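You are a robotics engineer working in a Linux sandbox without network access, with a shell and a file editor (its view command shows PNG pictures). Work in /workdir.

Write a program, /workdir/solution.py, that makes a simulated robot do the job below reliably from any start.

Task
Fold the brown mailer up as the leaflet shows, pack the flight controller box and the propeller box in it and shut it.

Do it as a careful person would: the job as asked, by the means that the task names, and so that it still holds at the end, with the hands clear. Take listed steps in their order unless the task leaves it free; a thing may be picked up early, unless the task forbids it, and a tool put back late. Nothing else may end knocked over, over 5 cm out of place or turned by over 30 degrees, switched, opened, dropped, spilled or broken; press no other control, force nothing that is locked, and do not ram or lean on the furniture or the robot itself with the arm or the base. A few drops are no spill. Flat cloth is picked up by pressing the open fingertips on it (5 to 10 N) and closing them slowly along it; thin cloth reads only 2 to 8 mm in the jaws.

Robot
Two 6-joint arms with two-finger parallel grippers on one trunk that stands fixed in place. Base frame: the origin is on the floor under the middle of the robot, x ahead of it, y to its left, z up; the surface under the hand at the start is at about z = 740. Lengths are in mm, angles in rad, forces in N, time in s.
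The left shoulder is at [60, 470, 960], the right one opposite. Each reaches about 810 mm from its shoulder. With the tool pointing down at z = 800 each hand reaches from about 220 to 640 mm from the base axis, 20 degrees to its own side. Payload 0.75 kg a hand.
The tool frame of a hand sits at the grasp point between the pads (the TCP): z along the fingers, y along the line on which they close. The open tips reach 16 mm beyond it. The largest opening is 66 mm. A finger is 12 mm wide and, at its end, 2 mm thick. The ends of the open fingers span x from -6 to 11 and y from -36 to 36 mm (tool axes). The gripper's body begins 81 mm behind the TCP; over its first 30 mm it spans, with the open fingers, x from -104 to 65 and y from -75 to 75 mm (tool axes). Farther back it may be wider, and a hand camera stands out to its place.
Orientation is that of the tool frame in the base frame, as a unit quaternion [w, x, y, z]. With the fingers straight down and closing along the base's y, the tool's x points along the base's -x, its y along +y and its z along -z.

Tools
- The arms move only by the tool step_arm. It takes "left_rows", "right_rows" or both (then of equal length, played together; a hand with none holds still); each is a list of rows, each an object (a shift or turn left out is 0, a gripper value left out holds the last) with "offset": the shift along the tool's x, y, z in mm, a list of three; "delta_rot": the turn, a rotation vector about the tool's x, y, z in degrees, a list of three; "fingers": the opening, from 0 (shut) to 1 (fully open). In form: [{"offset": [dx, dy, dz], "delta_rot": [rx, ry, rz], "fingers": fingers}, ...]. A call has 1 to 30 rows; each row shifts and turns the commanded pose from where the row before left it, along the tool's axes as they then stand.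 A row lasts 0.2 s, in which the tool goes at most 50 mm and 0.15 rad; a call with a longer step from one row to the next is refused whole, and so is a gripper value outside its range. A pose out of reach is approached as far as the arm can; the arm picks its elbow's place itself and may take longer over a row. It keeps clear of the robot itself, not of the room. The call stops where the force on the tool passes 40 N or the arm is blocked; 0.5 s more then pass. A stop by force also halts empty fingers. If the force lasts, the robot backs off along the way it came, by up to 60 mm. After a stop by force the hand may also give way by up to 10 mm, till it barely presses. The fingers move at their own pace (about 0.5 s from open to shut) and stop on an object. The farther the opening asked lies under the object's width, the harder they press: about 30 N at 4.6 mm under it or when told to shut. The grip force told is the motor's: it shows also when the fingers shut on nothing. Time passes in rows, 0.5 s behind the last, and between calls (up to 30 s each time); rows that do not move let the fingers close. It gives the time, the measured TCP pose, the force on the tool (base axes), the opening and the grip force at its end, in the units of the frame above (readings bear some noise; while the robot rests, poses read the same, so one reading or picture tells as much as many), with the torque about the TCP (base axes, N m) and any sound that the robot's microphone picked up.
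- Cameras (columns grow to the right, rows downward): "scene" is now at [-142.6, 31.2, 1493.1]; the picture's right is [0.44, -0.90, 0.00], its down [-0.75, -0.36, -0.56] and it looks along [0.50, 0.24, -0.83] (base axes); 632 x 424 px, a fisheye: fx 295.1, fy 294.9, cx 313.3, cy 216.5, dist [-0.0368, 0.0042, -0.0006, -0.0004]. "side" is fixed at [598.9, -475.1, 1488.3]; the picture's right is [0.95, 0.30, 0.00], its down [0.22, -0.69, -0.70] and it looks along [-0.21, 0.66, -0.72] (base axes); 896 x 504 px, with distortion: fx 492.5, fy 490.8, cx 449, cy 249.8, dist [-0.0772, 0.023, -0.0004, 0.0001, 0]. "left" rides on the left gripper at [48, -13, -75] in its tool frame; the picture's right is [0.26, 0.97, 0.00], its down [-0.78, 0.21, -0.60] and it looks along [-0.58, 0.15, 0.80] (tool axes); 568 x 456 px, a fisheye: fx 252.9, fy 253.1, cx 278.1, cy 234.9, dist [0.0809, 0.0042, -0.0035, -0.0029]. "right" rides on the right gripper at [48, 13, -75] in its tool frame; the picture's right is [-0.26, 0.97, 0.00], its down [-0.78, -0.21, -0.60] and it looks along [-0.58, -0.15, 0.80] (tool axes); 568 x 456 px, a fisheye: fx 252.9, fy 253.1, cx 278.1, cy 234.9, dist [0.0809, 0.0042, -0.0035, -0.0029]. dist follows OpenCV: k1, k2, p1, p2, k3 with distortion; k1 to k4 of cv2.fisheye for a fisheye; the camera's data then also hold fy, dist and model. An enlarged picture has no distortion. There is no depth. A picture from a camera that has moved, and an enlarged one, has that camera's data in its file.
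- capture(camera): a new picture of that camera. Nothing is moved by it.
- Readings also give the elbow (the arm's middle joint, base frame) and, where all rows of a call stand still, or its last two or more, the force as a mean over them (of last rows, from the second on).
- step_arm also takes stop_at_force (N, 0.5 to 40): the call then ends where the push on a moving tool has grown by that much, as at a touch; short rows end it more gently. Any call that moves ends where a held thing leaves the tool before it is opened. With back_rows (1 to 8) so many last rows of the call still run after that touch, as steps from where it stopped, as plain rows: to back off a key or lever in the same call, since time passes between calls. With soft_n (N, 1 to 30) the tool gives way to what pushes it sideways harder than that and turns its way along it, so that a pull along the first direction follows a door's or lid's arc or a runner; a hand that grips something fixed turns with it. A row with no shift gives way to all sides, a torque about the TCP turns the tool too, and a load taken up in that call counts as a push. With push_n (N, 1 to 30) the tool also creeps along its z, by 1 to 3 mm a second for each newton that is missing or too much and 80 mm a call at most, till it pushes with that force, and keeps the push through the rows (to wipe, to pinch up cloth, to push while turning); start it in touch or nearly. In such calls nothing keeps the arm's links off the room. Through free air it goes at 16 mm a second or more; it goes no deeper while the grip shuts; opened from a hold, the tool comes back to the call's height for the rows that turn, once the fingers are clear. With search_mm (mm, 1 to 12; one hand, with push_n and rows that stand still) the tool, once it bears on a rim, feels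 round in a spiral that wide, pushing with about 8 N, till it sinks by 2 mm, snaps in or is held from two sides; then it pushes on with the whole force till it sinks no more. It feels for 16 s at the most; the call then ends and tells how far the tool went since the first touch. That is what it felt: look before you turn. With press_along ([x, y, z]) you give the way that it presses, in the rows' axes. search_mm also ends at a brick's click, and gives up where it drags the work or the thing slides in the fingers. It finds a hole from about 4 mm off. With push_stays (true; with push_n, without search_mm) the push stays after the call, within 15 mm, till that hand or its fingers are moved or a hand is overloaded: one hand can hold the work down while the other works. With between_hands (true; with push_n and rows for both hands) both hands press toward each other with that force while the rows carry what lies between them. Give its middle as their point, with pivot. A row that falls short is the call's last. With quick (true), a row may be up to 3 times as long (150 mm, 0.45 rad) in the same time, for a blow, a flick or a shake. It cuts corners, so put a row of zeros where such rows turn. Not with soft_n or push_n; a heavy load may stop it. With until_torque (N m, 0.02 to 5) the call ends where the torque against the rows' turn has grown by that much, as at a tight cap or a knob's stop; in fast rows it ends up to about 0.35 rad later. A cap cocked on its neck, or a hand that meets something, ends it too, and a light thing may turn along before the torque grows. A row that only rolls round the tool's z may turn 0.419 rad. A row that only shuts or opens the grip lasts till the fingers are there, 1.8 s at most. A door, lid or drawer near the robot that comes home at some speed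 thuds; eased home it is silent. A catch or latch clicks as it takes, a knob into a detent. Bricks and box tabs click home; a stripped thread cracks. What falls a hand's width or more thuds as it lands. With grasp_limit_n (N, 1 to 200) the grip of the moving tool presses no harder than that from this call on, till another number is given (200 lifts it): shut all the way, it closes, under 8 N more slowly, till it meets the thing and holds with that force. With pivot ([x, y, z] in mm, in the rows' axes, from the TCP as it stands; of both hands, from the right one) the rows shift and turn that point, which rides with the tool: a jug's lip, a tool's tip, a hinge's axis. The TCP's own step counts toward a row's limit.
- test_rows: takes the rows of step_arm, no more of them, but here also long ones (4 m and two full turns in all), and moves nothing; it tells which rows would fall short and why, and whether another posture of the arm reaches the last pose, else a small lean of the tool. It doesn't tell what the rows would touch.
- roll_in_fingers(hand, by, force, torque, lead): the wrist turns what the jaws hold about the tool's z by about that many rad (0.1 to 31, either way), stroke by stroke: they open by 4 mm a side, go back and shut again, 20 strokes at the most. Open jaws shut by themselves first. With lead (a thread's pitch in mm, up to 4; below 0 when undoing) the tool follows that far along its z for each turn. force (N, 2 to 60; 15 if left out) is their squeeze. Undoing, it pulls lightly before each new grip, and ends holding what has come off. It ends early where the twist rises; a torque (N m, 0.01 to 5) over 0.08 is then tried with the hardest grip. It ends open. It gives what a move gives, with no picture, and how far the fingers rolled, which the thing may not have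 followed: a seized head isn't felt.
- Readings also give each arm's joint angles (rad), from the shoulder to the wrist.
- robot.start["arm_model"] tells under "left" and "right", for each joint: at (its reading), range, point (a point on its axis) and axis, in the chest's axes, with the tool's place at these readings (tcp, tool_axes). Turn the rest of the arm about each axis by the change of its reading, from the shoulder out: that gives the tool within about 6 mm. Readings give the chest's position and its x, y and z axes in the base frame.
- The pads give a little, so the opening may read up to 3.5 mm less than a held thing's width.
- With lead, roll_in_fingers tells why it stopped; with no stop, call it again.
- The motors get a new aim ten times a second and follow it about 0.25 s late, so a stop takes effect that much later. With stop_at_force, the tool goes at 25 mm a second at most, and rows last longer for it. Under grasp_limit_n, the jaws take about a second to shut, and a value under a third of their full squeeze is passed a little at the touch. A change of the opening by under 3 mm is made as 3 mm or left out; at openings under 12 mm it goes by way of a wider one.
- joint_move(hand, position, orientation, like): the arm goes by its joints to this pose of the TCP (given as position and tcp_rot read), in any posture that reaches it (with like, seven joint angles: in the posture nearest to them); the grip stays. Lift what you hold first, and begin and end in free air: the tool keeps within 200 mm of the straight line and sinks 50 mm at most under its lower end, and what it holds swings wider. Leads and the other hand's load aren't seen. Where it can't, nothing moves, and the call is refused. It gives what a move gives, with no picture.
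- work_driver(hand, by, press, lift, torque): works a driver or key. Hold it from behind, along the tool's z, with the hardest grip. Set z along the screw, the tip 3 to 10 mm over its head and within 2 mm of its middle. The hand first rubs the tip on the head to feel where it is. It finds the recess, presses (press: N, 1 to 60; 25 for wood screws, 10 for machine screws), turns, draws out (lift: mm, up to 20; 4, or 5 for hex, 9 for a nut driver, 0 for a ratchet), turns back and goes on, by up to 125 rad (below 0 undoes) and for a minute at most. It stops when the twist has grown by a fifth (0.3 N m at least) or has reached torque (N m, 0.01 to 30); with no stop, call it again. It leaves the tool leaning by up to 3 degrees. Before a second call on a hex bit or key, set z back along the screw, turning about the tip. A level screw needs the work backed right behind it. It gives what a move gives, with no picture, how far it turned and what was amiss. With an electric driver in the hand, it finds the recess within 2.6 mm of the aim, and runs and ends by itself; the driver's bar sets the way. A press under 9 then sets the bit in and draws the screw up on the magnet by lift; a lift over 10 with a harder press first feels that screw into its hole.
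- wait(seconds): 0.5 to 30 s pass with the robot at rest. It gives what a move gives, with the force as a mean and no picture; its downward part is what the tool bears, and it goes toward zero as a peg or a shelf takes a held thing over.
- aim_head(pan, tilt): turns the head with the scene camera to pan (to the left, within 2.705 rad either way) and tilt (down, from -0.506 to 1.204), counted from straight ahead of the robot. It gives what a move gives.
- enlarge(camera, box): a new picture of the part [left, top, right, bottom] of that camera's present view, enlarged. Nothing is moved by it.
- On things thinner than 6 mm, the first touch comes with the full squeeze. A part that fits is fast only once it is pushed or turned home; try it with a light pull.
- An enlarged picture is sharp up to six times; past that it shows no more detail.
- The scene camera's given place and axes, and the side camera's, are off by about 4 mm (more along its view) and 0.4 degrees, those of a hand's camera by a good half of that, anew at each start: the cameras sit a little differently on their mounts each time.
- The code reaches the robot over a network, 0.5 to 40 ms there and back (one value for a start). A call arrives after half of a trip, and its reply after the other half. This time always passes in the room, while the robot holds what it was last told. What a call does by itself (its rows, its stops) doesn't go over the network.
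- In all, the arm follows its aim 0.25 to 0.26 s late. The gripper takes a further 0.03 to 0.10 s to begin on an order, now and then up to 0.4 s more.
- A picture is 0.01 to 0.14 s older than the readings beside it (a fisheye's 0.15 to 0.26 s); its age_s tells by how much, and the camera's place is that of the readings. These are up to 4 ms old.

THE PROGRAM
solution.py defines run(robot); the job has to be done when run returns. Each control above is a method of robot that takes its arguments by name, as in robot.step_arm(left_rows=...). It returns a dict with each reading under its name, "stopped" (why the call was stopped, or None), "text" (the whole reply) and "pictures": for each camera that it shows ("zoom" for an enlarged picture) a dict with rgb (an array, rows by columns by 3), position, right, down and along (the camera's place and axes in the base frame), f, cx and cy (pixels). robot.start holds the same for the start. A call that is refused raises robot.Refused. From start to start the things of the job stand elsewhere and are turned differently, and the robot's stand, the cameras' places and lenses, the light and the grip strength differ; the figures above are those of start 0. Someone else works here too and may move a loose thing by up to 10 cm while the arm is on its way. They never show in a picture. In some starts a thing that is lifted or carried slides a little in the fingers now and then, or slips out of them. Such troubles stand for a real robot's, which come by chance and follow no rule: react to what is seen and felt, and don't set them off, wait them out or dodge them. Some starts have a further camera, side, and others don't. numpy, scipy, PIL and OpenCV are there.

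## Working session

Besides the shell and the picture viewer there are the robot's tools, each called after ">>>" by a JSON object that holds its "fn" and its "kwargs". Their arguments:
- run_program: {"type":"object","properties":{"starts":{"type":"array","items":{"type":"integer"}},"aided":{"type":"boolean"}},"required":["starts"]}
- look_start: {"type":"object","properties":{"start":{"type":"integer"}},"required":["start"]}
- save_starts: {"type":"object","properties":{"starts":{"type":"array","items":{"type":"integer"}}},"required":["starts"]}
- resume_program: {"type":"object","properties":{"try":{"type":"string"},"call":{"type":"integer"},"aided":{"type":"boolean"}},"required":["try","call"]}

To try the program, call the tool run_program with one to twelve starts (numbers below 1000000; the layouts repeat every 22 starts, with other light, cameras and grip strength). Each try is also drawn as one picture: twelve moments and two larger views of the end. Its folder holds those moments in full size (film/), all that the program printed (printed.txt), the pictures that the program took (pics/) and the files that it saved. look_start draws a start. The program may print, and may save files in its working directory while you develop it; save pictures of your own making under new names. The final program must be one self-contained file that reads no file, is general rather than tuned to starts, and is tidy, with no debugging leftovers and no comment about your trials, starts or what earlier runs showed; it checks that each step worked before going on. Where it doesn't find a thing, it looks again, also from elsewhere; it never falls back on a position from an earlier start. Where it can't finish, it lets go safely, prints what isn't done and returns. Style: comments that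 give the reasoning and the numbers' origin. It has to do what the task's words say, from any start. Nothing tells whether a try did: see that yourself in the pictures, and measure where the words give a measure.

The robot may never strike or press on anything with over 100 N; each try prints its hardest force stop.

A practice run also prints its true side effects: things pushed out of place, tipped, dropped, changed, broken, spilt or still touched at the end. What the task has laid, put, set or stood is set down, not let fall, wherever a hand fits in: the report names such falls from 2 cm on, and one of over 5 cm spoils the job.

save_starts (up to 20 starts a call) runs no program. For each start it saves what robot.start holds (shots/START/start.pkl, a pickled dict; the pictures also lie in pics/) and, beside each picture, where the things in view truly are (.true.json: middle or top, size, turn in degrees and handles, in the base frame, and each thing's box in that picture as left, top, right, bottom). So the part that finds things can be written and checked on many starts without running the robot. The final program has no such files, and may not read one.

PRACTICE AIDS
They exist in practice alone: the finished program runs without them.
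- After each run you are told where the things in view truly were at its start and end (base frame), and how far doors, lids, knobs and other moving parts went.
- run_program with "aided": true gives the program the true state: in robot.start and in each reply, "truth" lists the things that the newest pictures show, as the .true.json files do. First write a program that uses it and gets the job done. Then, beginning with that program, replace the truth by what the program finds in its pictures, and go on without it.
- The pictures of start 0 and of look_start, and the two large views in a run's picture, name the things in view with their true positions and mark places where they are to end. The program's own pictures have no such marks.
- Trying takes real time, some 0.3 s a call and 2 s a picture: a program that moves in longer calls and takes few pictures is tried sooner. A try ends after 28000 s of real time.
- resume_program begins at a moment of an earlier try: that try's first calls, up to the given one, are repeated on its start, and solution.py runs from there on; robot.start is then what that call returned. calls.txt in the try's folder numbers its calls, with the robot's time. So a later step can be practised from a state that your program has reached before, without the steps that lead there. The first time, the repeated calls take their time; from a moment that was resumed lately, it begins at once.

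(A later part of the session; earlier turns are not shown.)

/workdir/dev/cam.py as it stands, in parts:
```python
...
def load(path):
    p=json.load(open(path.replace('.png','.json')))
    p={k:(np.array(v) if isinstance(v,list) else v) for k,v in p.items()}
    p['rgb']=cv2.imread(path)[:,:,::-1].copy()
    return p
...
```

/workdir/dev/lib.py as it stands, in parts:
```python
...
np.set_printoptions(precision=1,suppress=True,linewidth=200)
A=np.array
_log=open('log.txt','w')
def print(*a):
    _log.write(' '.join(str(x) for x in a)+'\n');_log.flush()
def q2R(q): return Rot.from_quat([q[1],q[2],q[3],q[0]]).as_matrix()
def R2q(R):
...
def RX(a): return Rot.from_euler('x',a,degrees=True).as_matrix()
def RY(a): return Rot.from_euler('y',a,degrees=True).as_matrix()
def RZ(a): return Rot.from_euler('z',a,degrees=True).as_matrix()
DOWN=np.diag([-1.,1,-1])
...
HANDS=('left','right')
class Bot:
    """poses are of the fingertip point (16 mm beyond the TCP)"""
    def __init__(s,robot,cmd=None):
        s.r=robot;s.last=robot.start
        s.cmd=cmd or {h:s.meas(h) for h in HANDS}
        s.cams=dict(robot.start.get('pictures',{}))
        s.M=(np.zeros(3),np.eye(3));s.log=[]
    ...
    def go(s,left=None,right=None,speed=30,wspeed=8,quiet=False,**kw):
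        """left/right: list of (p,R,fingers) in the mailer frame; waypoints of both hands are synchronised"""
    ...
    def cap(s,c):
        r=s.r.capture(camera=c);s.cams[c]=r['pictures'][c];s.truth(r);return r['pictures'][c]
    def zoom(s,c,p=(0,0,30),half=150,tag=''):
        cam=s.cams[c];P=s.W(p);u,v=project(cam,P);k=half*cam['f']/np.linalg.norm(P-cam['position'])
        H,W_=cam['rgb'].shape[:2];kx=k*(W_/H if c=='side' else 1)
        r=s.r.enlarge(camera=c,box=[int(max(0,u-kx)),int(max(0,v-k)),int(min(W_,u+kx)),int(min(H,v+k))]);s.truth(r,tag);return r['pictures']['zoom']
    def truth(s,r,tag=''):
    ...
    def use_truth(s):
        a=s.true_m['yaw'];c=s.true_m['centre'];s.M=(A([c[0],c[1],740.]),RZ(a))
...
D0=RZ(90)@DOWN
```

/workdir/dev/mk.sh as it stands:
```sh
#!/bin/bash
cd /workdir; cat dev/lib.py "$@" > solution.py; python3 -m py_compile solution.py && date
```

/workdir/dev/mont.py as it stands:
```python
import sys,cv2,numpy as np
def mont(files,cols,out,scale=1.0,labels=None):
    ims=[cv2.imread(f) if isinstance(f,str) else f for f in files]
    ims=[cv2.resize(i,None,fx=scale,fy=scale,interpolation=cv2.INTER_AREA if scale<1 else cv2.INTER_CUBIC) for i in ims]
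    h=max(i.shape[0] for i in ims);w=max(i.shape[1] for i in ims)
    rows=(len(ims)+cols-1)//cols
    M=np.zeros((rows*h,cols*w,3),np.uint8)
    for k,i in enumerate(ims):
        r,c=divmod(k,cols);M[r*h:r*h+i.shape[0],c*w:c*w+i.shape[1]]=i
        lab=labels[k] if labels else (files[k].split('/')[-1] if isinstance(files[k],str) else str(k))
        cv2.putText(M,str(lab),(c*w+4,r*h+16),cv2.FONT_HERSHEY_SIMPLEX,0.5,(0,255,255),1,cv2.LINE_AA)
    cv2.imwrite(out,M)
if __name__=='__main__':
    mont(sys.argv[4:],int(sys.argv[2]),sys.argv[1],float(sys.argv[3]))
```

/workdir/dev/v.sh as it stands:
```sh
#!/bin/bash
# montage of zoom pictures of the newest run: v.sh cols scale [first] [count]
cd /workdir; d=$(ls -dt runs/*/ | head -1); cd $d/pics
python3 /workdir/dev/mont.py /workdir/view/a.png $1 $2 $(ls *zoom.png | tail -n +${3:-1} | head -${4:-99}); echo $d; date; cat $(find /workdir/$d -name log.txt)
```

View /workdir/view/a.png

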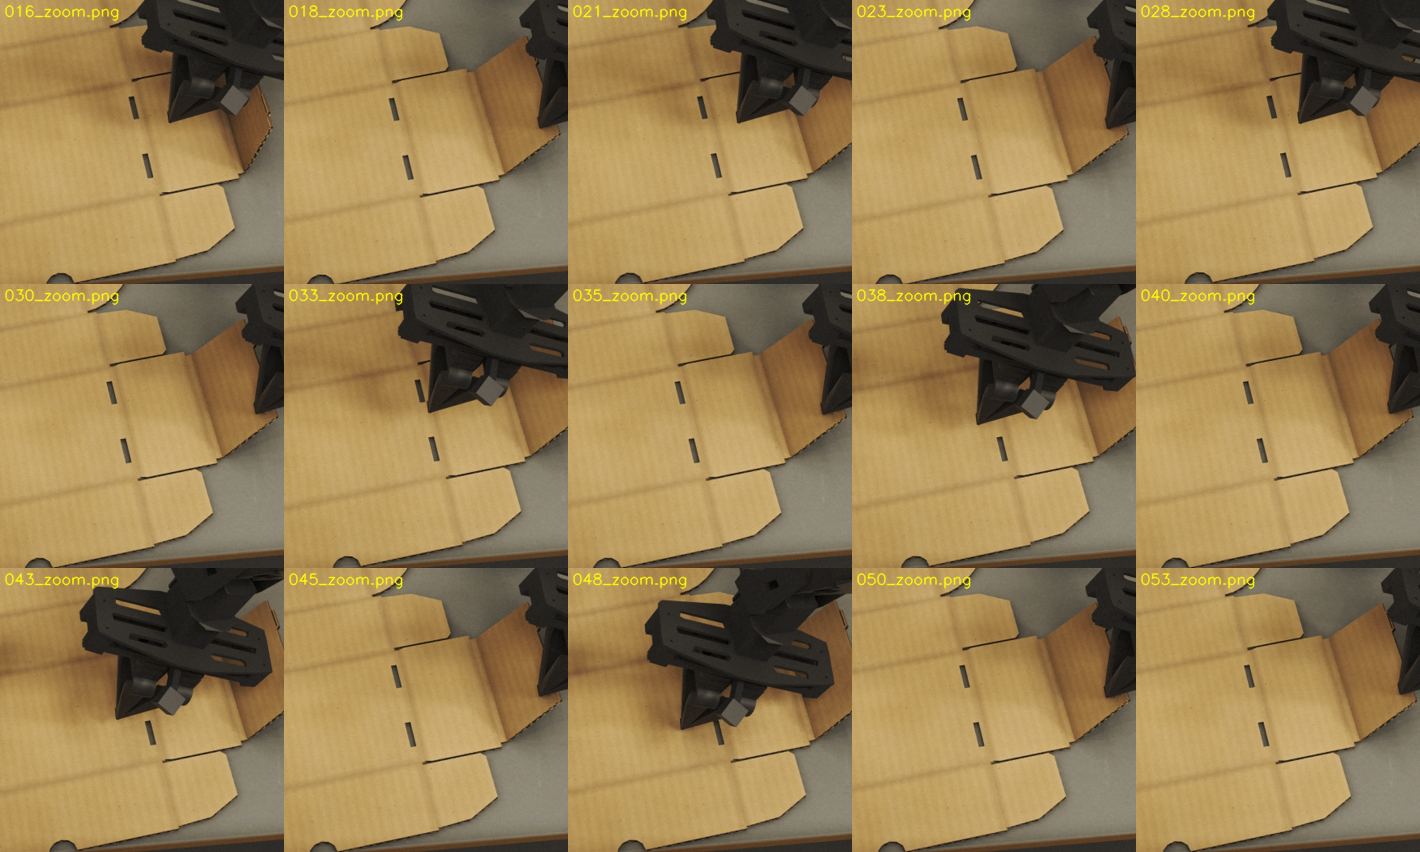

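```bash
cd /workdir; cat > dev/e1.py <<'E'
def run(robot):
    b=Bot(robot);b.truth(robot.start);b.use_truth()
    robot.aim_head(pan=-0.1,tilt=0.95);b.cap('scene')
    RL=RY(-25)@D0   # leaning: points toward +x
    RR=RY(20)@D0
    Y=80
    b.go(left=[((-100,0,150),RL,0),((-60,88,60),RL,0),((-60,88,12),RL)],right=[((150,Y,150),RR,1),((130,Y,60),RR,1)])
    b.go(left=[((-60,88,-8),RL)],speed=8)
    a=20
    off=33*A([np.cos(np.radians(a)),0,-np.sin(np.radians(a))])
    f=lambda x,z,y=Y:(A([x,y,z])-off,RR)
    b.go(right=[f(160,40),f(156,10),f(154,-1)],speed=15)
    b.go(right=[f(134,-3)],speed=5)
    arc=lambda t,r=44,c=90:f(c+r*np.cos(np.radians(t)),r*np.sin(np.radians(t))+7)
    b.go(right=[arc(t) for t in (0,10,20,30,40,50,60,70)],speed=5)
    b.zoom('scene',(90,Y,20),60,'70')
    b.go(right=[arc(60,70),arc(30,80)],speed=8)
    b.zoom('scene',(90,Y,20),60,'rel')
    arc=lambda t,r=38:f(90+r*np.cos(np.radians(t)),r*np.sin(np.radians(t)))
    b.go(right=[f(160,8),f(135,8)],speed=10)
    for top,hold in ((85,0),(85,0),(85,15),(110,0),(135,0),(155,0),(185,0),(185,15)):
        b.go(right=[arc(t) for t in np.linspace(30,top,6)],speed=15)
        if hold: robot.wait(seconds=hold)
        b.zoom('scene',(90,Y,20),60,f'push {top}')
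        b.go(right=[arc(t) for t in np.linspace(top,30,6)]+[f(140,10)],speed=15,quiet=True)
        b.zoom('scene',(90,Y,20),60,'rel')
    robot.wait(seconds=20)
    b.zoom('scene',(90,Y,20),60,'rel+20')
E
dev/mk.sh dev/e1.py
```

```text
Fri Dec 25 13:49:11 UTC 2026
```

>>> {"fn": "run_program", "kwargs": {"starts": [0,7], "aided": true}}

```text
start 0: the program ran to its end; ended at 108 s after 47 calls; force stops 0; side effects: mailer back is still touched; picture: runs/011_start0/film.png
truly, at the start (base frame, mm): brown mailer middle [330.0, 68.0, 741.0], turned -88.0 degrees; flight controller box middle [538.0, -115.0, 749.0], turned 69.0 degrees; brown mailer inside top [334.0, 69.0, 743.0], turned -88.0 degrees; propeller box middle [361.0, 431.0, 749.0], turned -167.0 degrees; brown mailer right front ear middle [248.0, -50.0, 741.0], turned to -0.0 degrees (shut 90.0, open 0.0); brown mailer left inner wall middle [321.0, 262.0, 741.0], turned to 0.0 degrees (shut 90.0, open 0.0); brown mailer right outer wall middle [335.0, -56.0, 741.0], turned to -0.0 degrees (shut 90.0, open 0.0); brown mailer left wall top middle [323.0, 228.0, 741.0], turned to 0.0 degrees (shut 90.0, open 0.0); brown mailer right wall top middle [336.0, -91.0, 741.0], turned to 0.0 degrees (shut 90.0, open 0.0); brown mailer left outer wall middle [324.0, 193.0, 741.0], turned to -0.0 degrees (shut 90.0, open 0.0); brown mailer left back ear middle [411.0, 187.0, 741.0], turned to 0.0 degrees (shut 90.0, open 0.0); brown mailer right inner wall middle [338.0, -126.0, 741.0], turned to 0.0 degrees (shut 90.0, open 0.0); brown mailer front wall middle [242.0, 65.0, 741.0], turned to -0.0 degrees (shut 90.0, open 0.0); brown mailer right back ear middle [421.0, -43.0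, 741.0], turned to 0.0 degrees (shut 90.0, open 0.0); brown mailer left front ear middle [238.0, 179.0, 741.0], turned to -0.0 degrees (shut 90.0, open 0.0); brown mailer left lid wing middle [500.0, 181.0, 741.0], turned to 0.0 degrees (shut 90.0, open 0.0)
truly, at the end (base frame, mm): brown mailer middle [335.0, 64.0, 742.0], turned -88.0 degrees; flight controller box middle [538.0, -115.0, 749.0], turned 69.0 degrees; brown mailer inside top [339.0, 64.0, 743.0], turned -88.0 degrees; propeller box middle [361.0, 431.0, 749.0], turned -167.0 degrees; brown mailer right back ear middle [427.0, -47.0, 742.0], turned to 0.0 degrees (shut 90.0, open 0.0); brown mailer left back ear middle [417.0, 182.0, 742.0], turned to 0.1 degrees (shut 90.0, open 0.0); brown mailer back wall middle [423.0, 67.0, 741.0], turned to 0.0 degrees (shut 90.0, open 0.0); brown mailer right outer wall middle [341.0, -61.0, 742.0], turned to 0.1 degrees (shut 90.0, open 0.0); brown mailer right wall top middle [342.0, -96.0, 742.0], turned to -0.0 degrees (shut 90.0, open 0.0); brown mailer left lid wing middle [506.0, 176.0, 742.0], turned to 0.1 degrees (shut 90.0, open 0.0); brown mailer left outer wall middle [330.0, 189.0, 742.0], turned to 0.0 degrees (shut 90.0, open 0.0); brown mailer right lid wing middle [514.0, -34.0, 742.0], turned to 0.0 degrees (shut 90.0, open 0.0); brown mailer lid middle [510.0, 71.0, 741.0], turned to 0.0 degrees (shut 90.0, open 0.0); brown mailer right inner wall middle [344.0, -130.0, 742.0], turned to -0.0 degrees (shut 90.0, open 0.0); brown mailer left wall top middle [329.0, 223.0, 742.0], turned to -0.0 degrees (shut 90.0, open 0.0); brown mailer left inner wall middle [327.0, 258.0, 742.0], turned to -0.0 degrees (shut 90.0, open 0.0)
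truly, parts that move: brown mailer right front ear turns from 90 (shut) to 0 (open) degrees: -0 at the start, -0 to -0 on the way, -0 at the end; brown mailer left inner wall turns from 90 (shut) to 0 (open) degrees: 0 at the start, 0 to 0 on the way, -0 at the end; brown mailer right outer wall turns from 90 (shut) to 0 (open) degrees: -0 at the start, -0 to 0.2 on the way, 0.1 at the end; brown mailer left wall top turns from 90 (shut) to 0 (open) degrees: 0 at the start, 0 to 0 on the way, -0 at the end; brown mailer right wall top turns from 90 (shut) to 0 (open) degrees: 0 at the start, 0 to 0 on the way, -0 at the end; brown mailer left outer wall turns from 90 (shut) to 0 (open) degrees: -0 at the start, -0 to -0 on the way, 0 at the end; brown mailer left back ear turns from 90 (shut) to 0 (open) degrees: 0 at the start, 0 to 0.1 on the way, 0.1 at the end; brown mailer right inner wall turns from 90 (shut) to 0 (open) degrees: 0 at the start, 0 to 0 on the way, -0 at the end

start 7: the program ran to its end; ended at 107 s after 47 calls; force stops 0; side effects: mailer back is still touched; picture: runs/011_start7/film.png
truly, at the start (base frame, mm): brown mailer middle [339.0, 153.0, 741.0], turned -92.0 degrees; flight controller box middle [507.0, -133.0, 749.0], turned 0.0 degrees; brown mailer inside top [343.0, 153.0, 743.0], turned -92.0 degrees; propeller box middle [360.0, 479.0, 749.0], turned 1.0 degrees; brown mailer right wall top middle [333.0, -7.0, 741.0], turned to 0.0 degrees (shut 90.0, open 0.0); brown mailer right inner wall middle [331.0, -41.0, 741.0], turned to 0.0 degrees (shut 90.0, open 0.0); brown mailer right outer wall middle [334.0, 28.0, 741.0], turned to -0.0 degrees (shut 90.0, open 0.0); brown mailer left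 inner wall middle [347.0, 347.0, 741.0], turned to 0.0 degrees (shut 90.0, open 0.0); brown mailer right back ear middle [421.0, 35.0, 741.0], turned to 0.0 degrees (shut 90.0, open 0.0); brown mailer left wall top middle [346.0, 313.0, 741.0], turned to 0.0 degrees (shut 90.0, open 0.0); brown mailer right front ear middle [248.0, 42.0, 741.0], turned to -0.0 degrees (shut 90.0, open 0.0); brown mailer left outer wall middle [344.0, 278.0, 741.0], turned to -0.0 degrees (shut 90.0, open 0.0); brown mailer left back ear middle [431.0, 264.0, 741.0], turned to 0.0 degrees (shut 90.0, open 0.0); brown mailer right lid wing middle [510.0, 41.0, 741.0], turned to 0.0 degrees (shut 90.0, open 0.0); brown mailer left front ear middle [257.0, 272.0, 741.0], turned to -0.0 degrees (shut 90.0, open 0.0); brown mailer back wall middle [427.0, 150.0, 741.0], turned to -0.0 degrees (shut 90.0, open 0.0)
truly, at the end (base frame, mm): brown mailer middle [344.0, 148.0, 742.0], turned -93.0 degrees; flight controller box middle [507.0, -133.0, 749.0], turned 0.0 degrees; brown mailer inside top [348.0, 148.0, 743.0], turned -93.0 degrees; propeller box middle [360.0, 479.0, 749.0], turned 1.0 degrees; brown mailer left back ear middle [436.0, 259.0, 742.0], turned to 0.1 degrees (shut 90.0, open 0.0); brown mailer right back ear middle [425.0, 29.0, 742.0], turned to 0.0 degrees (shut 90.0, open 0.0); brown mailer back wall middle [432.0, 144.0, 741.0], turned to 0.0 degrees (shut 90.0, open 0.0); brown mailer left lid wing middle [524.0, 245.0, 742.0], turned to 0.1 degrees (shut 90.0, open 0.0); brown mailer right wall top middle [337.0, -12.0, 742.0], turned to -0.0 degrees (shut 90.0, open 0.0); brown mailer right outer wall middle [338.0, 23.0, 742.0], turned to 0.0 degrees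 (shut 90.0, open 0.0); brown mailer left outer wall middle [350.0, 273.0, 742.0], turned to 0.0 degrees (shut 90.0, open 0.0); brown mailer right inner wall middle [335.0, -46.0, 742.0], turned to -0.0 degrees (shut 90.0, open 0.0); brown mailer lid middle [518.0, 140.0, 741.0], turned to 0.0 degrees (shut 90.0, open 0.0); brown mailer right lid wing middle [514.0, 35.0, 742.0], turned to 0.2 degrees (shut 90.0, open 0.0); brown mailer left wall top middle [352.0, 308.0, 742.0], turned to -0.0 degrees (shut 90.0, open 0.0); brown mailer left inner wall middle [353.0, 342.0, 742.0], turned to -0.0 degrees (shut 90.0, open 0.0)
truly, parts that move: brown mailer right wall top turns from 90 (shut) to 0 (open) degrees: 0 at the start, 0 to 0 on the way, -0 at the end; brown mailer right inner wall turns from 90 (shut) to 0 (open) degrees: 0 at the start, 0 to 0 on the way, -0 at the end; brown mailer right outer wall turns from 90 (shut) to 0 (open) degrees: -0 at the start, -0 to 0.1 on the way, 0 at the end; brown mailer left inner wall turns from 90 (shut) to 0 (open) degrees: 0 at the start, 0 to 0 on the way, -0 at the end; brown mailer right back ear turns from 90 (shut) to 0 (open) degrees: 0 at the start, 0 to 0 on the way, 0 at the end; brown mailer left wall top turns from 90 (shut) to 0 (open) degrees: 0 at the start, 0 to 0 on the way, -0 at the end; brown mailer right front ear turns from 90 (shut) to 0 (open) degrees: -0 at the start, -0 to -0 on the way, -0 at the end; brown mailer left outer wall turns from 90 (shut) to 0 (open) degrees: -0 at the start, -0 to -0 on the way, 0 at the end
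```

```bash
cd /workdir; dev/v.sh 5 0.45 1; d=$(ls -dt runs/*/ | head -2 | tail -1); echo $d; grep ' T' $d/log.txt
```

```text
runs/011_start7/
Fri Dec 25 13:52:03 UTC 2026
 T  M[339.0, 153.0, 741.0] y-92.0 t0
 T  M[339.0, 153.0, 741.0] y-92.0 t0
  t4 l at [-65.   88.5  14. ] err [-5.   0.5  2. ] rot [0.4 0.2 0.2] F [-1.9 -4.   1.8] gap 0.0
  t4 r at [133.4  81.3  63. ] err [3.4 1.3 3. ] rot [-0.1  0.4 -0.5] F [ 5.  -4.3  0.9] gap 66.0
  t5 l at [-62.   91.4   3.3] err [-2.   3.4 11.3] rot [-0.3 -0.4  0.2] F [-6.3 -7.5 16.3] gap 0.0
  t7 r at [125.   80.9  12.7] err [2.  0.9 2.4] rot [-0.1  0.4 -0.4] F [ 5.9 -4.3  2. ] gap 66.0
  t8 r at [104.5  81.3  11.7] err [1.6 1.3 3.4] rot [ 0.1  0.2 -0.1] F [ 6.1 -4.8  2. ] gap 66.0
  t12 r at [76.3 82.5 62. ] err [2.2 2.5 2.3] rot [ 0.   0.4 -0. ] F [ 7.4 -5.1  0.7] gap 66.0
 T 70 M[342.0, 150.0, 742.0] y-92.0 t0
  t15 r at [127.   75.9  47.8] err [ -1.3  -4.1 -10.5] rot [-0.8  0.8  0.2] F [-7.1  4.9 -1.5] gap 66.0
 T rel M[342.0, 150.0, 742.0] y-93.0 t0
  t16 r at [105.   81.3  21.8] err [1.1 1.3 2.5] rot [ 0.   0.2 -0.1] F [ 6.5 -4.1  1.9] gap 66.0
  t19 r at [62.4 82.3 51.1] err [0.1 2.3 1.9] rot [ 0.   0.3 -0.2] F [ 7.  -4.2  1. ] gap 66.0
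 T push 85 M[343.0, 150.0, 742.0] y-93.0 t0
 T rel M[343.0, 150.0, 742.0] y-93.0 t0
  t23 r at [62.1 83.8 51.3] err [-0.2  3.8  2.1] rot [ 0.   0.2 -0.1] F [ 6.2 -3.8  0.3] gap 66.0
 T push 85 M[343.0, 149.0, 742.0] y-93.0 t0
 T rel M[343.0, 149.0, 742.0] y-93.0 t0
  t27 r at [61.5 83.7 54.2] err [-0.8  3.7  5. ] rot [ 0.3  0.1 -0.1] F [ 7.2 -4.5  2.1] gap 66.0
 T push 85 M[343.0, 149.0, 742.0] y-93.0 t0
 T rel M[343.0, 149.0, 742.0] y-93.0 t0
   !! None ['right hand out of reach, approached as far as the arm can: row 6 (row 6: joint 2 at its end (1 is at the shoulder); short by 5.0 mm and 0.0 rad)']
  t46 r at [60.5 83.1 52.7] err [14.5  3.1  5.7] rot [0.2 0.1 0. ] F [ 6.  -4.1  1.1] gap 66.0
 T push 110 M[343.0, 149.0, 742.0] y-93.0 t0
 T rel M[343.0, 149.0, 742.0] y-93.0 t0
   !! None ['right hand out of reach, approached as far as the arm can: row 7 (row 7: joint 2 at its end (1 is at the shoulder); short by 14.0 mm and 0.0 rad)']
  t50 r at [56.4 82.5 54.4] err [24.2  2.5 16.2] rot [ 0.9 -0.4 -0. ] F [ 2.3 -1.8  0.8] gap 66.0
 T push 135 M[343.0, 149.0, 742.0] y-93.0 t0
 T rel M[344.0, 149.0, 742.0] y-93.0 t0
   !! None ['right hand out of reach, approached as far as the arm can: row 12 (row 12: joint 2 at its end (1 is at the shoulder); short by 10.0 mm and 0.0 rad)']
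  t55 r at [57.9 82.4 45.7] err [33.4  2.4 18.4] rot [ 0.6 -0.3 -0.3] F [-1.3  1.9  0.3] gap 66.0
 T push 155 M[344.0, 149.0, 742.0] y-93.0 t0
 T rel M[344.0, 149.0, 742.0] y-93.0 t0
   !! None ['right hand out of reach, approached as far as the arm can: row 12 (row 12: joint 2 at its end (1 is at the shoulder); short by 7.0 mm and 0.0 rad)']
  t62 r at [59.7 80.6 32.5] err [38.5  0.6 24.5] rot [ 0.3 -0.1 -0.2] F [ 8.6 -4.2  1.6] gap 66.0
 T push 185 M[344.0, 149.0, 742.0] y-93.0 t0
 T rel M[344.0, 148.0, 742.0] y-93.0 t0
  t68 r at [59.2 83.2 31.9] err [38.1  3.2 24. ] rot [ 0.6 -0.5 -0.4] F [-3.2  1.8  0.3] gap 66.0
 T push 185 M[344.0, 148.0, 742.0] y-93.0 t0
 T rel M[344.0, 148.0, 742.0] y-93.0 t0
 T rel+20 M[344.0, 148.0, 742.0] y-93.0 t0
runs/011_start0/
 T  M[330.0, 68.0, 741.0] y-88.0 t0
 T  M[330.0, 68.0, 741.0] y-88.0 t0
 T 70 M[333.0, 65.0, 742.0] y-87.0 t0 RBE=1
 T rel M[333.0, 65.0, 742.0] y-87.0 t0 RBE=1
 T push 85 M[333.0, 65.0, 742.0] y-87.0 t0 RBE=1
 T rel M[334.0, 65.0, 742.0] y-87.0 t0
 T push 85 M[334.0, 65.0, 742.0] y-87.0 t0
 T rel M[334.0, 65.0, 742.0] y-87.0 t0
 T push 85 M[334.0, 64.0, 742.0] y-87.0 t0
 T rel M[334.0, 64.0, 742.0] y-87.0 t0
 T push 110 M[335.0, 64.0, 742.0] y-88.0 t0
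 T rel M[335.0, 64.0, 742.0] y-88.0 t0
 T push 135 M[335.0, 64.0, 742.0] y-88.0 t0
 T rel M[335.0, 64.0, 742.0] y-88.0 t0
 T push 155 M[335.0, 64.0, 742.0] y-88.0 t0
 T rel M[335.0, 64.0, 742.0] y-88.0 t0
 T push 185 M[335.0, 64.0, 742.0] y-88.0 t0
 T rel M[335.0, 64.0, 742.0] y-88.0 t0
 T push 185 M[335.0, 64.0, 742.0] y-88.0 t0
 T rel M[335.0, 64.0, 742.0] y-88.0 t0
 T rel+20 M[335.0, 64.0, 742.0] y-88.0 t0
```

View /workdir/view/a.png

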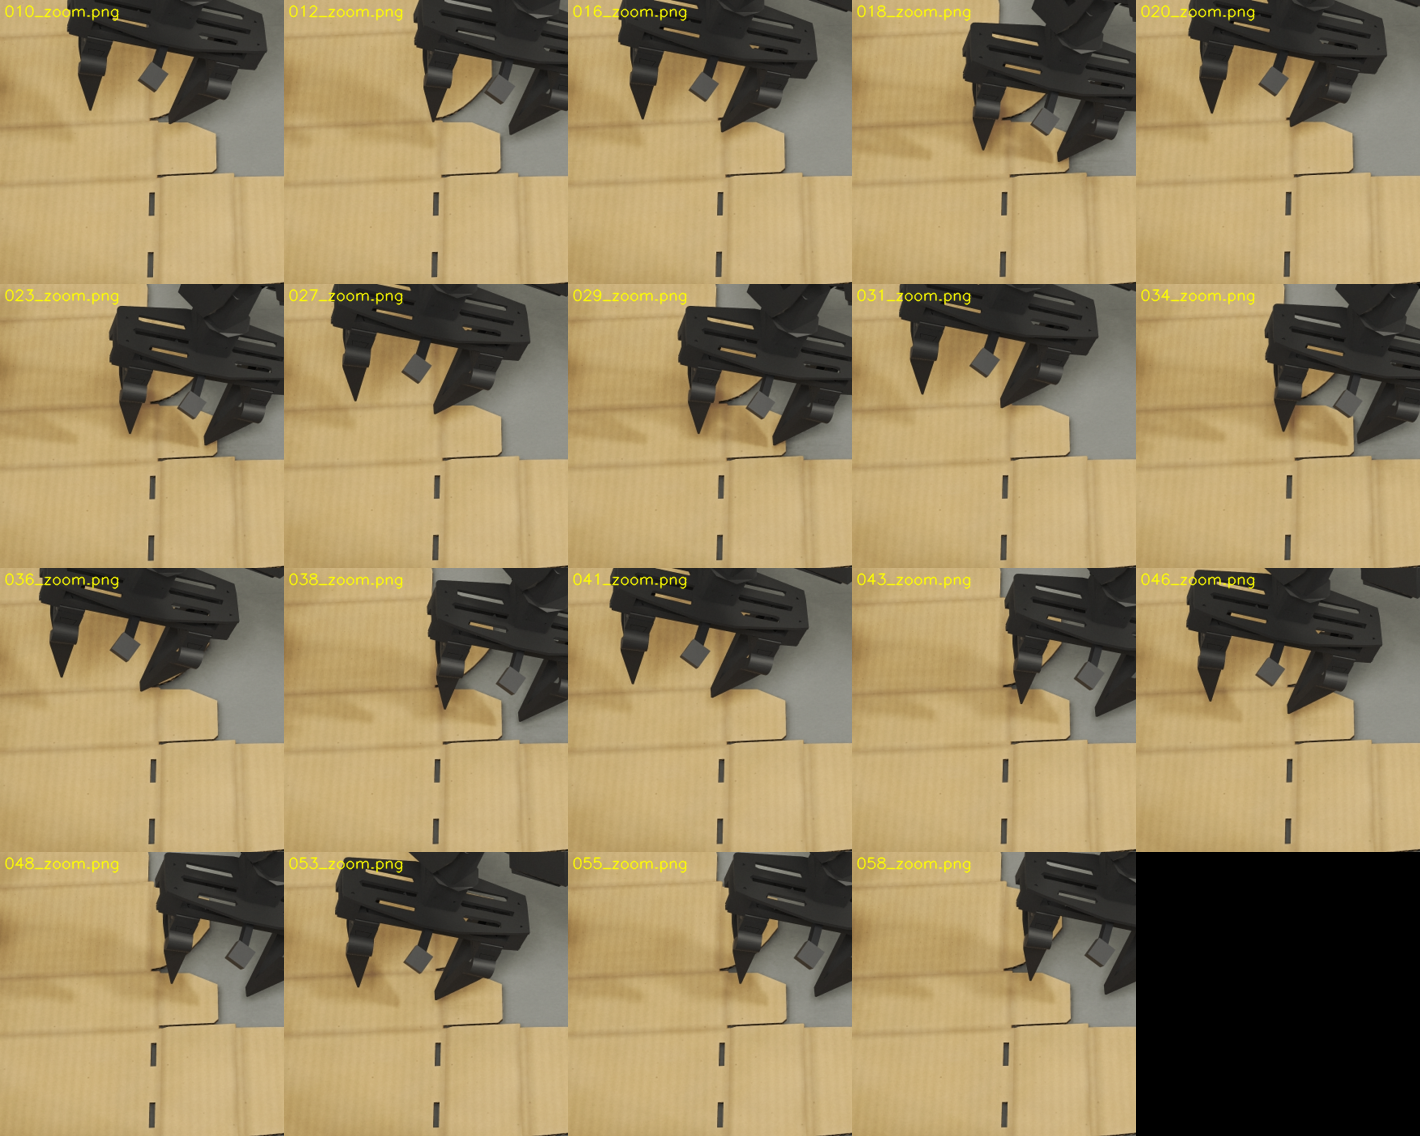

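```bash
cd /workdir
cat >> dev/lib.py <<'E'
SIDE={'left':-1,'right':1}
def _ry(a): c,s=np.cos(a),np.sin(a);return A([[c,0,s],[0,1,0],[-s,0,c]])
def _rz(a): c,s=np.cos(a),np.sin(a);return A([[c,-s,0],[s,c,0],[0,0,1]])
LIM=A([[-3.054,3.054],[-1.815,1.2217],[0.25,3.106],[-3.054,3.054],[-1.8326,2.199],[-3.054,3.054]])
def shoulder(h): return A([60,-470*SIDE[h],959.9])
def fk(h,q,full=False):
    """q: waist, shoulder, elbow, roll, pitch, spin (as read); returns fingertip point and axes"""
    s=SIDE[h];S=shoulder(h);R0=_rz(s*q[0]);R1=R0@_ry(q[1]);E=S+R1@A([60,0,300.]);R2=R1@_ry(q[2]);W=E+300*R2[:,2]
    R3=R2@_rz(s*q[3]);R4=R3@_ry(q[4]);R=R4@_rz(s*q[5]);P=W+215.8*R[:,2]
    if not full: return P,R
    ax=[A([0,0,s]),R0[:,1],R0[:,1],s*R2[:,2],R3[:,1],s*R[:,2]];pt=[S,S,E,W,W,W]
    J=A([np.r_[np.cross(a,P-p),a] for a,p in zip(ax,pt)]).T
    return P,R,J,E,W
def ik(h,P,R,near=None):
    s=SIDE[h];d=P-215.8*R[:,2]-shoulder(h);psi=np.arctan2(d[1],d[0]);r=np.hypot(d[0],d[1]);D=np.hypot(r,d[2]);L1=np.hypot(60,300)
    c=(D*D-L1*L1-300**2)/(2*L1*300)
    if c>1: return None
    bend=np.arccos(c);a0=np.arctan2(60,300)
    q1=np.arctan2(r,d[2])-np.arctan2(300*np.sin(bend),L1+300*np.cos(bend))-a0;q2=bend+a0
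    M=(_rz(psi)@_ry(q1+q2)).T@R
    b=np.arccos(np.clip(M[2,2],-1,1));a=np.arctan2(M[1,2],M[0,2]);g=np.arctan2(M[2,1],-M[2,0])
    w=lambda x:(x+np.pi)%(2*np.pi)-np.pi
    qs=[A([s*psi,q1,q2,s*a,b,s*g]),A([s*psi,q1,q2,s*w(a+np.pi),-b,s*w(g+np.pi)])]
    if near is None: return qs[0]
    return min(qs,key=lambda q:np.abs(q-near)[3:].sum())
def reach_ok(q,m=0.03): return q is not None and np.all(q>LIM[:,0]+m) and np.all(q<LIM[:,1]-m)
def joints(r,h): return A(r[h+'_joint angles'])[[0,1,3,4,5,6]]
E
cat > dev/e2.py <<'E'
def run(robot):
    b=Bot(robot);b.truth(robot.start);b.use_truth()
    rng=np.random.default_rng(int(b.M[0][0]));data=[]
    M=b.M;b.M=(np.zeros(3),np.eye(3))
    park={'left':A([330,450,980.]),'right':A([300,-330,980.])}
    b.go(left=[(park['left'],DOWN,1)],right=[(park['right'],DOWN,1)])
    for h in HANDS:
        n=0
        while n<16:
            P=M[0]+M[1]@A([rng.uniform(-120,120),rng.uniform(-20,120),rng.uniform(40,170)])
            d=P-shoulder(h);psi=np.degrees(np.arctan2(d[1],d[0]))
            R=RZ(psi)@RY(-rng.uniform(-10,45))@RX(rng.uniform(-25,25))@RZ(-psi+rng.uniform(-70,70))@DOWN
            if P[0]<290 or (P-130*R[:,2])[0]<290 or P[0]>520: continue
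            P0,R0=b.cmd[h];rv=Rot.from_matrix(R0.T@R).as_rotvec()
            if not all(reach_ok(q:=ik(h,P0+(P-P0)*t,R0@Rot.from_rotvec(rv*t).as_matrix()),0.08) and q[4]>0.25 for t in np.linspace(0,1,12)): continue
            n+=1
            r=b.go(**{h:[(P,R)]})
            data.append(dict(h=h,cmd=b.cmd[h],r=r,pic=b.cap(h)))
            if n%2==0:
                for k in range(3):
                    d=rng.normal(size=3);d*=12/np.linalg.norm(d)
                    r=b.go(**{h:[(P+d,R)]},speed=6)
                    data.append(dict(h=h,cmd=b.cmd[h],r=r,pic=b.cap(h) if k==0 else None))
        b.go(**{h:[(b.cmd[h][0]+[0,0,100],b.cmd[h][1]),(park[h],DOWN)]})
    pickle.dump(dict(data=data,M=M,start=robot.start),open('data.pkl','wb'))
E
dev/mk.sh dev/e2.py; python3 - <<'E'
import sys,os;os.chdir('/tmp');sys.path.insert(0,'/workdir/dev')
from lib import *
import builtins
for s in range(3):
    st=pickle.load(open(f'/workdir/shots/{s}/start.pkl','rb'))
    for h in HANDS:
        P,R=fk(h,joints(st,h));builtins.print(P-16*R[:,2]-st[h+'_position'],(ik(h,P,R)-joints(st,h)).round(3))
E
```

```text
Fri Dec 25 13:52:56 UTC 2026
[ 0.2 -0.5 -0.2] [ 0.  0.  0. -0. -0.  0.]
[ 0.1  0.6 -0.5] [ 0. -0.  0. -0. -0.  0.]
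[ 0.1 -1.  -0.3] [ 0. -0.  0.  0. -0.  0.]
[-0.3 -0.  -0.6] [ 0.  0. -0. -0.  0.  0.]
[ 0.8 -0.3  0.1] [ 0. -0. -0. -0.  0.  0.]
[ 0.4 -0.1 -0.6] [ 0.  0. -0.  0.  0.  0.]
```

>>> {"fn": "run_program", "kwargs": {"starts": [0,7,10,21], "aided": true}}

```text
start 0: the simulator could not run this start; take another

start 7: the program ran to its end; ended at 122 s after 131 calls; force stops 0; side effects: none; picture: runs/012_start7/film.png
truly, at the start (base frame, mm): brown mailer middle [339.0, 153.0, 741.0], turned -92.0 degrees; flight controller box middle [507.0, -133.0, 749.0], turned 0.0 degrees; brown mailer inside top [343.0, 153.0, 743.0], turned -92.0 degrees; propeller box middle [360.0, 479.0, 749.0], turned 1.0 degrees; brown mailer right wall top middle [333.0, -7.0, 741.0], turned to 0.0 degrees (shut 90.0, open 0.0); brown mailer right inner wall middle [331.0, -41.0, 741.0], turned to 0.0 degrees (shut 90.0, open 0.0); brown mailer right outer wall middle [334.0, 28.0, 741.0], turned to -0.0 degrees (shut 90.0, open 0.0); brown mailer left inner wall middle [347.0, 347.0, 741.0], turned to 0.0 degrees (shut 90.0, open 0.0); brown mailer right back ear middle [421.0, 35.0, 741.0], turned to 0.0 degrees (shut 90.0, open 0.0); brown mailer left wall top middle [346.0, 313.0, 741.0], turned to 0.0 degrees (shut 90.0, open 0.0); brown mailer right front ear middle [248.0, 42.0, 741.0], turned to -0.0 degrees (shut 90.0, open 0.0); brown mailer left outer wall middle [344.0, 278.0, 741.0], turned to -0.0 degrees (shut 90.0, open 0.0); brown mailer left back ear middle [431.0, 264.0, 741.0], turned to 0.0 degrees (shut 90.0, open 0.0); brown mailer right lid wing middle [510.0, 41.0, 741.0], turned to 0.0 degrees (shut 90.0, open 0.0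); brown mailer left front ear middle [257.0, 272.0, 741.0], turned to -0.0 degrees (shut 90.0, open 0.0); brown mailer back wall middle [427.0, 150.0, 741.0], turned to -0.0 degrees (shut 90.0, open 0.0)
truly, at the end (base frame, mm): brown mailer middle [339.0, 153.0, 741.0], turned -92.0 degrees; flight controller box middle [507.0, -133.0, 749.0], turned 0.0 degrees; brown mailer inside top [343.0, 153.0, 743.0], turned -92.0 degrees; propeller box middle [360.0, 479.0, 749.0], turned 1.0 degrees; small white pack middle [298.0, -347.0, 749.0], turned -94.0 degrees; small red pack middle [298.0, -295.0, 749.0], turned -87.0 degrees; small blue pack middle [298.0, -243.0, 749.0], turned -88.0 degrees; small red pack middle [378.0, -347.0, 749.0], turned -93.0 degrees; small blue pack middle [378.0, -295.0, 749.0], turned -92.0 degrees; small white pack middle [378.0, -243.0, 749.0], turned -86.0 degrees; brown mailer left inner wall middle [347.0, 347.0, 741.0], turned to 0.0 degrees (shut 90.0, open 0.0); brown mailer left wall top middle [346.0, 313.0, 741.0], turned to 0.0 degrees (shut 90.0, open 0.0); brown mailer left outer wall middle [344.0, 278.0, 741.0], turned to -0.0 degrees (shut 90.0, open 0.0); brown mailer left back ear middle [431.0, 264.0, 741.0], turned to 0.0 degrees (shut 90.0, open 0.0); pack caddy middle [501.0, -295.0, 745.0], turned -90.0 degrees; brown mailer left front ear middle [257.0, 272.0, 741.0], turned to -0.0 degrees (shut 90.0, open 0.0)
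truly, parts that move: brown mailer right wall top turns from 90 (shut) to 0 (open) degrees: 0 at the start, 0 to 0 on the way, 0 at the end; brown mailer right inner wall turns from 90 (shut) to 0 (open) degrees: 0 at the start, 0 to 0 on the way, 0 at the end; brown mailer right outer wall turns from 90 (shut) to 0 (open) degrees: -0 at the start, -0 to -0 on the way, -0 at the end; brown mailer left inner wall turns from 90 (shut) to 0 (open) degrees: 0 at the start, 0 to 0 on the way, 0 at the end; brown mailer right back ear turns from 90 (shut) to 0 (open) degrees: 0 at the start, 0 to 0 on the way, 0 at the end; brown mailer left wall top turns from 90 (shut) to 0 (open) degrees: 0 at the start, 0 to 0 on the way, 0 at the end; brown mailer right front ear turns from 90 (shut) to 0 (open) degrees: -0 at the start, -0 to -0 on the way, -0 at the end; brown mailer left outer wall turns from 90 (shut) to 0 (open) degrees: -0 at the start, -0 to -0 on the way, -0 at the end

start 10: the program ran to its end; ended at 130 s after 131 calls; force stops 0; side effects: none; picture: runs/012_start10/film.png
truly, at the start (base frame, mm): brown mailer middle [332.0, 104.0, 741.0], turned -94.0 degrees; flight controller box middle [411.0, -163.0, 749.0], turned 106.0 degrees; brown mailer inside top [336.0, 103.0, 743.0], turned -94.0 degrees; propeller box middle [289.0, 433.0, 749.0], turned -72.0 degrees; brown mailer right outer wall middle [323.0, -21.0, 741.0], turned to -0.0 degrees (shut 90.0, open 0.0); brown mailer right front ear middle [237.0, -4.0, 741.0], turned to -0.0 degrees (shut 90.0, open 0.0); brown mailer right wall top middle [320.0, -56.0, 741.0], turned to 0.0 degrees (shut 90.0, open 0.0); brown mailer right inner wall middle [318.0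, -90.0, 741.0], turned to 0.0 degrees (shut 90.0, open 0.0); brown mailer front wall middle [245.0, 110.0, 741.0], turned to -0.0 degrees (shut 90.0, open 0.0); brown mailer right back ear middle [410.0, -17.0, 741.0], turned to 0.0 degrees (shut 90.0, open 0.0); brown mailer back wall middle [420.0, 97.0, 741.0], turned to -0.0 degrees (shut 90.0, open 0.0); brown mailer right lid wing middle [499.0, -14.0, 741.0], turned to 0.0 degrees (shut 90.0, open 0.0); brown mailer left front ear middle [254.0, 225.0, 741.0], turned to -0.0 degrees (shut 90.0, open 0.0); small blue pack middle [298.0, -243.0, 749.0], turned -88.0 degrees; brown mailer left outer wall middle [341.0, 228.0, 741.0], turned to -0.0 degrees (shut 90.0, open 0.0); brown mailer lid middle [506.0, 91.0, 741.0], turned to -0.0 degrees (shut 90.0, open 0.0)
truly, at the end (base frame, mm): brown mailer middle [332.0, 104.0, 741.0], turned -94.0 degrees; flight controller box middle [411.0, -163.0, 749.0], turned 106.0 degrees; brown mailer inside top [336.0, 103.0, 743.0], turned -94.0 degrees; propeller box middle [289.0, 433.0, 749.0], turned -72.0 degrees; small white pack middle [298.0, -347.0, 749.0], turned -94.0 degrees; small red pack middle [298.0, -295.0, 749.0], turned -87.0 degrees; small blue pack middle [298.0, -243.0, 749.0], turned -88.0 degrees; small red pack middle [378.0, -347.0, 749.0], turned -93.0 degrees; small blue pack middle [378.0, -295.0, 749.0], turned -92.0 degrees; small white pack middle [378.0, -243.0, 749.0], turned -86.0 degrees; brown mailer left inner wall middle [346.0, 297.0, 741.0], turned to 0.0 degrees (shut 90.0, open 0.0); brown mailer left wall top middle [344.0, 263.0, 741.0], turned to 0.0 degrees (shut 90.0, open 0.0); pack caddy middle [501.0, -295.0, 745.0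], turned -90.0 degrees; brown mailer left outer wall middle [341.0, 228.0, 741.0], turned to -0.0 degrees (shut 90.0, open 0.0); brown mailer left front ear middle [254.0, 225.0, 741.0], turned to -0.0 degrees (shut 90.0, open 0.0); brown mailer right inner wall middle [318.0, -90.0, 741.0], turned to 0.0 degrees (shut 90.0, open 0.0)
truly, parts that move: brown mailer right outer wall turns from 90 (shut) to 0 (open) degrees: -0 at the start, -0 to -0 on the way, -0 at the end; brown mailer right front ear turns from 90 (shut) to 0 (open) degrees: -0 at the start, -0 to -0 on the way, -0 at the end; brown mailer right wall top turns from 90 (shut) to 0 (open) degrees: 0 at the start, 0 to 0 on the way, 0 at the end; brown mailer right inner wall turns from 90 (shut) to 0 (open) degrees: 0 at the start, 0 to 0 on the way, 0 at the end; brown mailer front wall turns from 90 (shut) to 0 (open) degrees: -0 at the start, -0 to -0 on the way, -0 at the end; brown mailer right back ear turns from 90 (shut) to 0 (open) degrees: 0 at the start, 0 to 0 on the way, 0 at the end; brown mailer back wall turns from 90 (shut) to 0 (open) degrees: -0 at the start, -0 to -0 on the way, -0 at the end; brown mailer right lid wing turns from 90 (shut) to 0 (open) degrees: 0 at the start, 0 to 0 on the way, 0 at the end

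start 21: the simulator could not run this start; take another
```

```bash
cd /workdir; ls runs runs/012_*; ls -la runs/012_start7/data.pkl; df -h . | tail -1; cat > dev/id1.py <<'E'
import sys,os;os.chdir('/tmp');sys.path.insert(0,'/workdir/dev')
from lib import *
from builtins import print
np.set_printoptions(precision=3)
for run in ('012_start7','012_start10'):
  D=pickle.load(open(f'/workdir/runs/{run}/data.pkl','rb'))
  for h in HANDS:
    dq=[];tau=[];sg=[];prev=None
    for d in D['data']:
        if d['h']!=h: continue
        r=d['r'];q=joints(r,h);qc=ik(h,*d['cmd'],q)
        R=q2R(r[h+'_tcp_rot']);qm=ik(h,A(r[h+'_position'])+16*R[:,2],R,q)
        P,R,J,_,_=fk(h,q,True)
        F=A(r[h+'_contact_force']);T=A(r[h+'_wrist_torque'])*1000+np.cross(-16*R[:,2],F)
        dq.append(qm-qc);tau.append(J.T@np.r_[F,T]/1000);sg.append(qc-prev if prev is not None else 0*qc);prev=qc
    dq,tau,sg=A(dq),A(tau),A(sg)
    print(run,h)
    for j in range(6):
        X=np.c_[dq[:,j],np.ones(len(dq))];k=np.linalg.lstsq(X,tau[:,j],rcond=None)[0]
        m=np.abs(sg[:,j])>0.03
        X2=np.c_[np.sign(sg[m,j]),np.ones(m.sum())];k2=np.linalg.lstsq(X2,dq[m,j],rcond=None)[0]
        print(j,'K',k,'res',np.std(X@k-tau[:,j]).round(3),' lag mrad',1000*k2,'res',(1000*np.std(X2@k2-dq[m,j])).round(2))
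E
python3 dev/id1.py
```

```text
runs:
003_start0
004_start0
005_start0
006_start0
007_start0
008_start0
009_start0
010_start0
011_start0
011_start7
012_start0
012_start10
012_start21
012_start7

runs/012_start0:
log.txt
pics
printed.txt
solution.py

runs/012_start10:
calls.txt
data.pkl
film
film.png
log.txt
pics
printed.txt
solution.py

runs/012_start21:
log.txt
pics
printed.txt
solution.py

runs/012_start7:
calls.txt
data.pkl
film
film.png
log.txt
pics
printed.txt
solution.py
-rw-r--r-- 1 agent agent 41467550 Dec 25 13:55 runs/012_start7/data.pkl
/dev/vda        252G  1.8G   80G   3% /
012_start7 left
0 K [-1.45   0.075] res 0.404  lag mrad [-4.606 31.393] res 38.51
1 K [-0.47   0.209] res 0.554  lag mrad [-8.628 56.928] res 57.85
2 K [0.463 0.206] res 1.422  lag mrad [  1.963 -74.406] res 76.55
3 K [0.019 0.001] res 0.138  lag mrad [-317.102 -351.564] res 597.21
4 K [-0.02   0.105] res 0.998  lag mrad [-54.11  113.807] res 152.91
5 K [-0.004  0.   ] res 0.042  lag mrad [ 54.493 153.978] res 627.62
012_start7 right
0 K [32.083 -0.044] res 0.359  lag mrad [-4.18   1.372] res 1.96
1 K [2.756 0.263] res 0.604  lag mrad [-14.678   7.276] res 7.36
2 K [58.736  0.419] res 1.161  lag mrad [-8.952 -4.943] res 13.78
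3 K [-0.635  0.004] res 0.085  lag mrad [-5.285  0.792] res 8.22
4 K [-46.714   0.338] res 1.067  lag mrad [-2.864  5.679] res 6.87
5 K [1.524 0.002] res 0.035  lag mrad [-4.056  0.195] res 7.72
012_start10 left
0 K [18.921  0.111] res 0.35  lag mrad [-4.851 -1.769] res 2.18
1 K [24.007 -0.052] res 0.478  lag mrad [-12.225   9.344] res 3.13
2 K [101.864   0.721] res 0.519  lag mrad [-9.447 -5.327] res 3.99
3 K [-0.747  0.01 ] res 0.121  lag mrad [-11.136  -5.323] res 21.14
4 K [3.778 0.07 ] res 0.657  lag mrad [-1.137  4.154] res 4.76
5 K [0.439 0.001] res 0.046  lag mrad [-10.549   3.059] res 21.35
012_start10 right
0 K [35.461 -0.109] res 0.534  lag mrad [-2.484  0.645] res 3.01
1 K [3.109 0.373] res 0.549  lag mrad [-13.711   4.441] res 8.58
2 K [51.633  0.075] res 1.304  lag mrad [-7.845  3.885] res 13.97
3 K [-3.121  0.005] res 0.124  lag mrad [-0.422  3.77 ] res 9.5
4 K [-8.222  0.172] res 1.165  lag mrad [-3.367 -1.072] res 8.93
5 K [1.762 0.005] res 0.039  lag mrad [-3.846 -1.065] res 8.58
```

```bash
cd /workdir; tail -n 2 runs/012_start0/log.txt runs/012_start21/log.txt; cat runs/012_start0/printed.txt | tail -5; ls -la --time-style=full-iso runs/012_start0/log.txt; grep '!!' runs/012_start7/log.txt runs/012_start10/log.txt | cut -c1-250| head; ps aux | head -20
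python3 - <<'E'
s=open('/workdir/dev/lib.py').read()
s=s.replace("A=np.array\n","""A=np.array
import os,threading
def watchdog(sec):
    t=threading.Timer(sec,lambda:os._exit(3));t.daemon=True;t.start()
""",1)
s=s.replace("def __init__(s,robot,cmd=None):\n","def __init__(s,robot,cmd=None,watch=600):\n        watchdog(watch)\n")
open('/workdir/dev/lib.py','w').write(s)
E
```

```text
==> runs/012_start0/log.txt <==
  t94 r at [396.5  82.3 801.1] err [ -6.2  -6.8 -13.7] rot [-0.9  0.7 -0.3] F [ 6.2  9.6 -1.8] gap 65.9
  t95 r at [407.4  97.2 829.2] err [-6.5 -4.   1.2] rot [0.1 0.  0.2] F [-4.2 -7.6  0.4] gap 65.9

==> runs/012_start21/log.txt <==
  t105 r at [424.2  38.8 817.2] err [ -6.6  -9.5 -15.9] rot [-1.2  1.1 -0.3] F [ 4.   5.4 -2.2] gap 66.1
  t107 r at [437.9  55.6 824. ] err [-5.2 -7.1 -2.2] rot [-0.2  0.3  0.2] F [-2.8 -1.8  0.2] gap 66.1
-rw-r--r-- 1 agent agent 7835 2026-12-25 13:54:58.874062000 +0000 runs/012_start0/log.txt
runs/012_start7/log.txt:   !! None ['left hand out of reach, approached as far as the arm can: row 14 (row 14: joint 6 at its end (1 is at the shoulder); short by 13.0 mm and 0.14 rad)']
USER       PID %CPU %MEM    VSZ   RSS TTY      STAT START   TIME COMMAND
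root         1  0.2  0.3  65064 12700 ?        S<Ll 13:23   1:18 /process_api --firecracker-init --addr 0.0.0.0:2024 --max-ws-buffer-size 32768 --block-local-connections --log-vsock-port 5002 --control-vsock-port 5001 --listen-vsock-port 2024 --tcp-readiness-only --auth-required
root         2  0.0  0.0      0     0 ?        S    13:23   0:00 [kthreadd]
root         3  0.0  0.0      0     0 ?        S    13:23   0:00 [pool_workqueue_release]
root         4  0.0  0.0      0     0 ?        I<   13:23   0:00 [kworker/R-rcu_gp]
root         5  0.0  0.0      0     0 ?        I<   13:23   0:00 [kworker/R-sync_wq]
root         6  0.0  0.0      0     0 ?        I<   13:23   0:00 [kworker/R-kvfree_rcu_reclaim]
root         7  0.0  0.0      0     0 ?        I<   13:23   0:00 [kworker/R-slub_flushwq]
root         8  0.0  0.0      0     0 ?        I<   13:23   0:00 [kworker/R-netns]
root         9  0.0  0.0      0     0 ?        I    13:23   0:02 [kworker/0:0-virtio_vsock]
root        10  0.0  0.0      0     0 ?        I<   13:23   0:00 [kworker/0:0H-kblockd]
root        13  0.0  0.0      0     0 ?        I<   13:23   0:00 [kworker/R-mm_percpu_wq]
root        14  0.0  0.0      0     0 ?        S    13:23   0:00 [ksoftirqd/0]
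root        15  0.0  0.0      0     0 ?        I    13:23   0:01 [rcu_preempt]
root        16  0.0  0.0      0     0 ?        S    13:23   0:00 [rcu_exp_par_gp_kthread_worker/0]
root        17  0.0  0.0      0     0 ?        S    13:23   0:00 [rcu_exp_gp_kthread_worker]
root        18  0.0  0.0      0     0 ?        S    13:23   0:00 [migration/0]
root        19  0.0  0.0      0     0 ?        I<   13:23   0:00 [kworker/R-vmap_drain]
root        20  0.0  0.0      0     0 ?        I<   13:23   0:00 [kworker/R-vmap_drain_helpers]
root        21  0.0  0.0      0     0 ?        S    13:23   0:00 [cpuhp/0]
```

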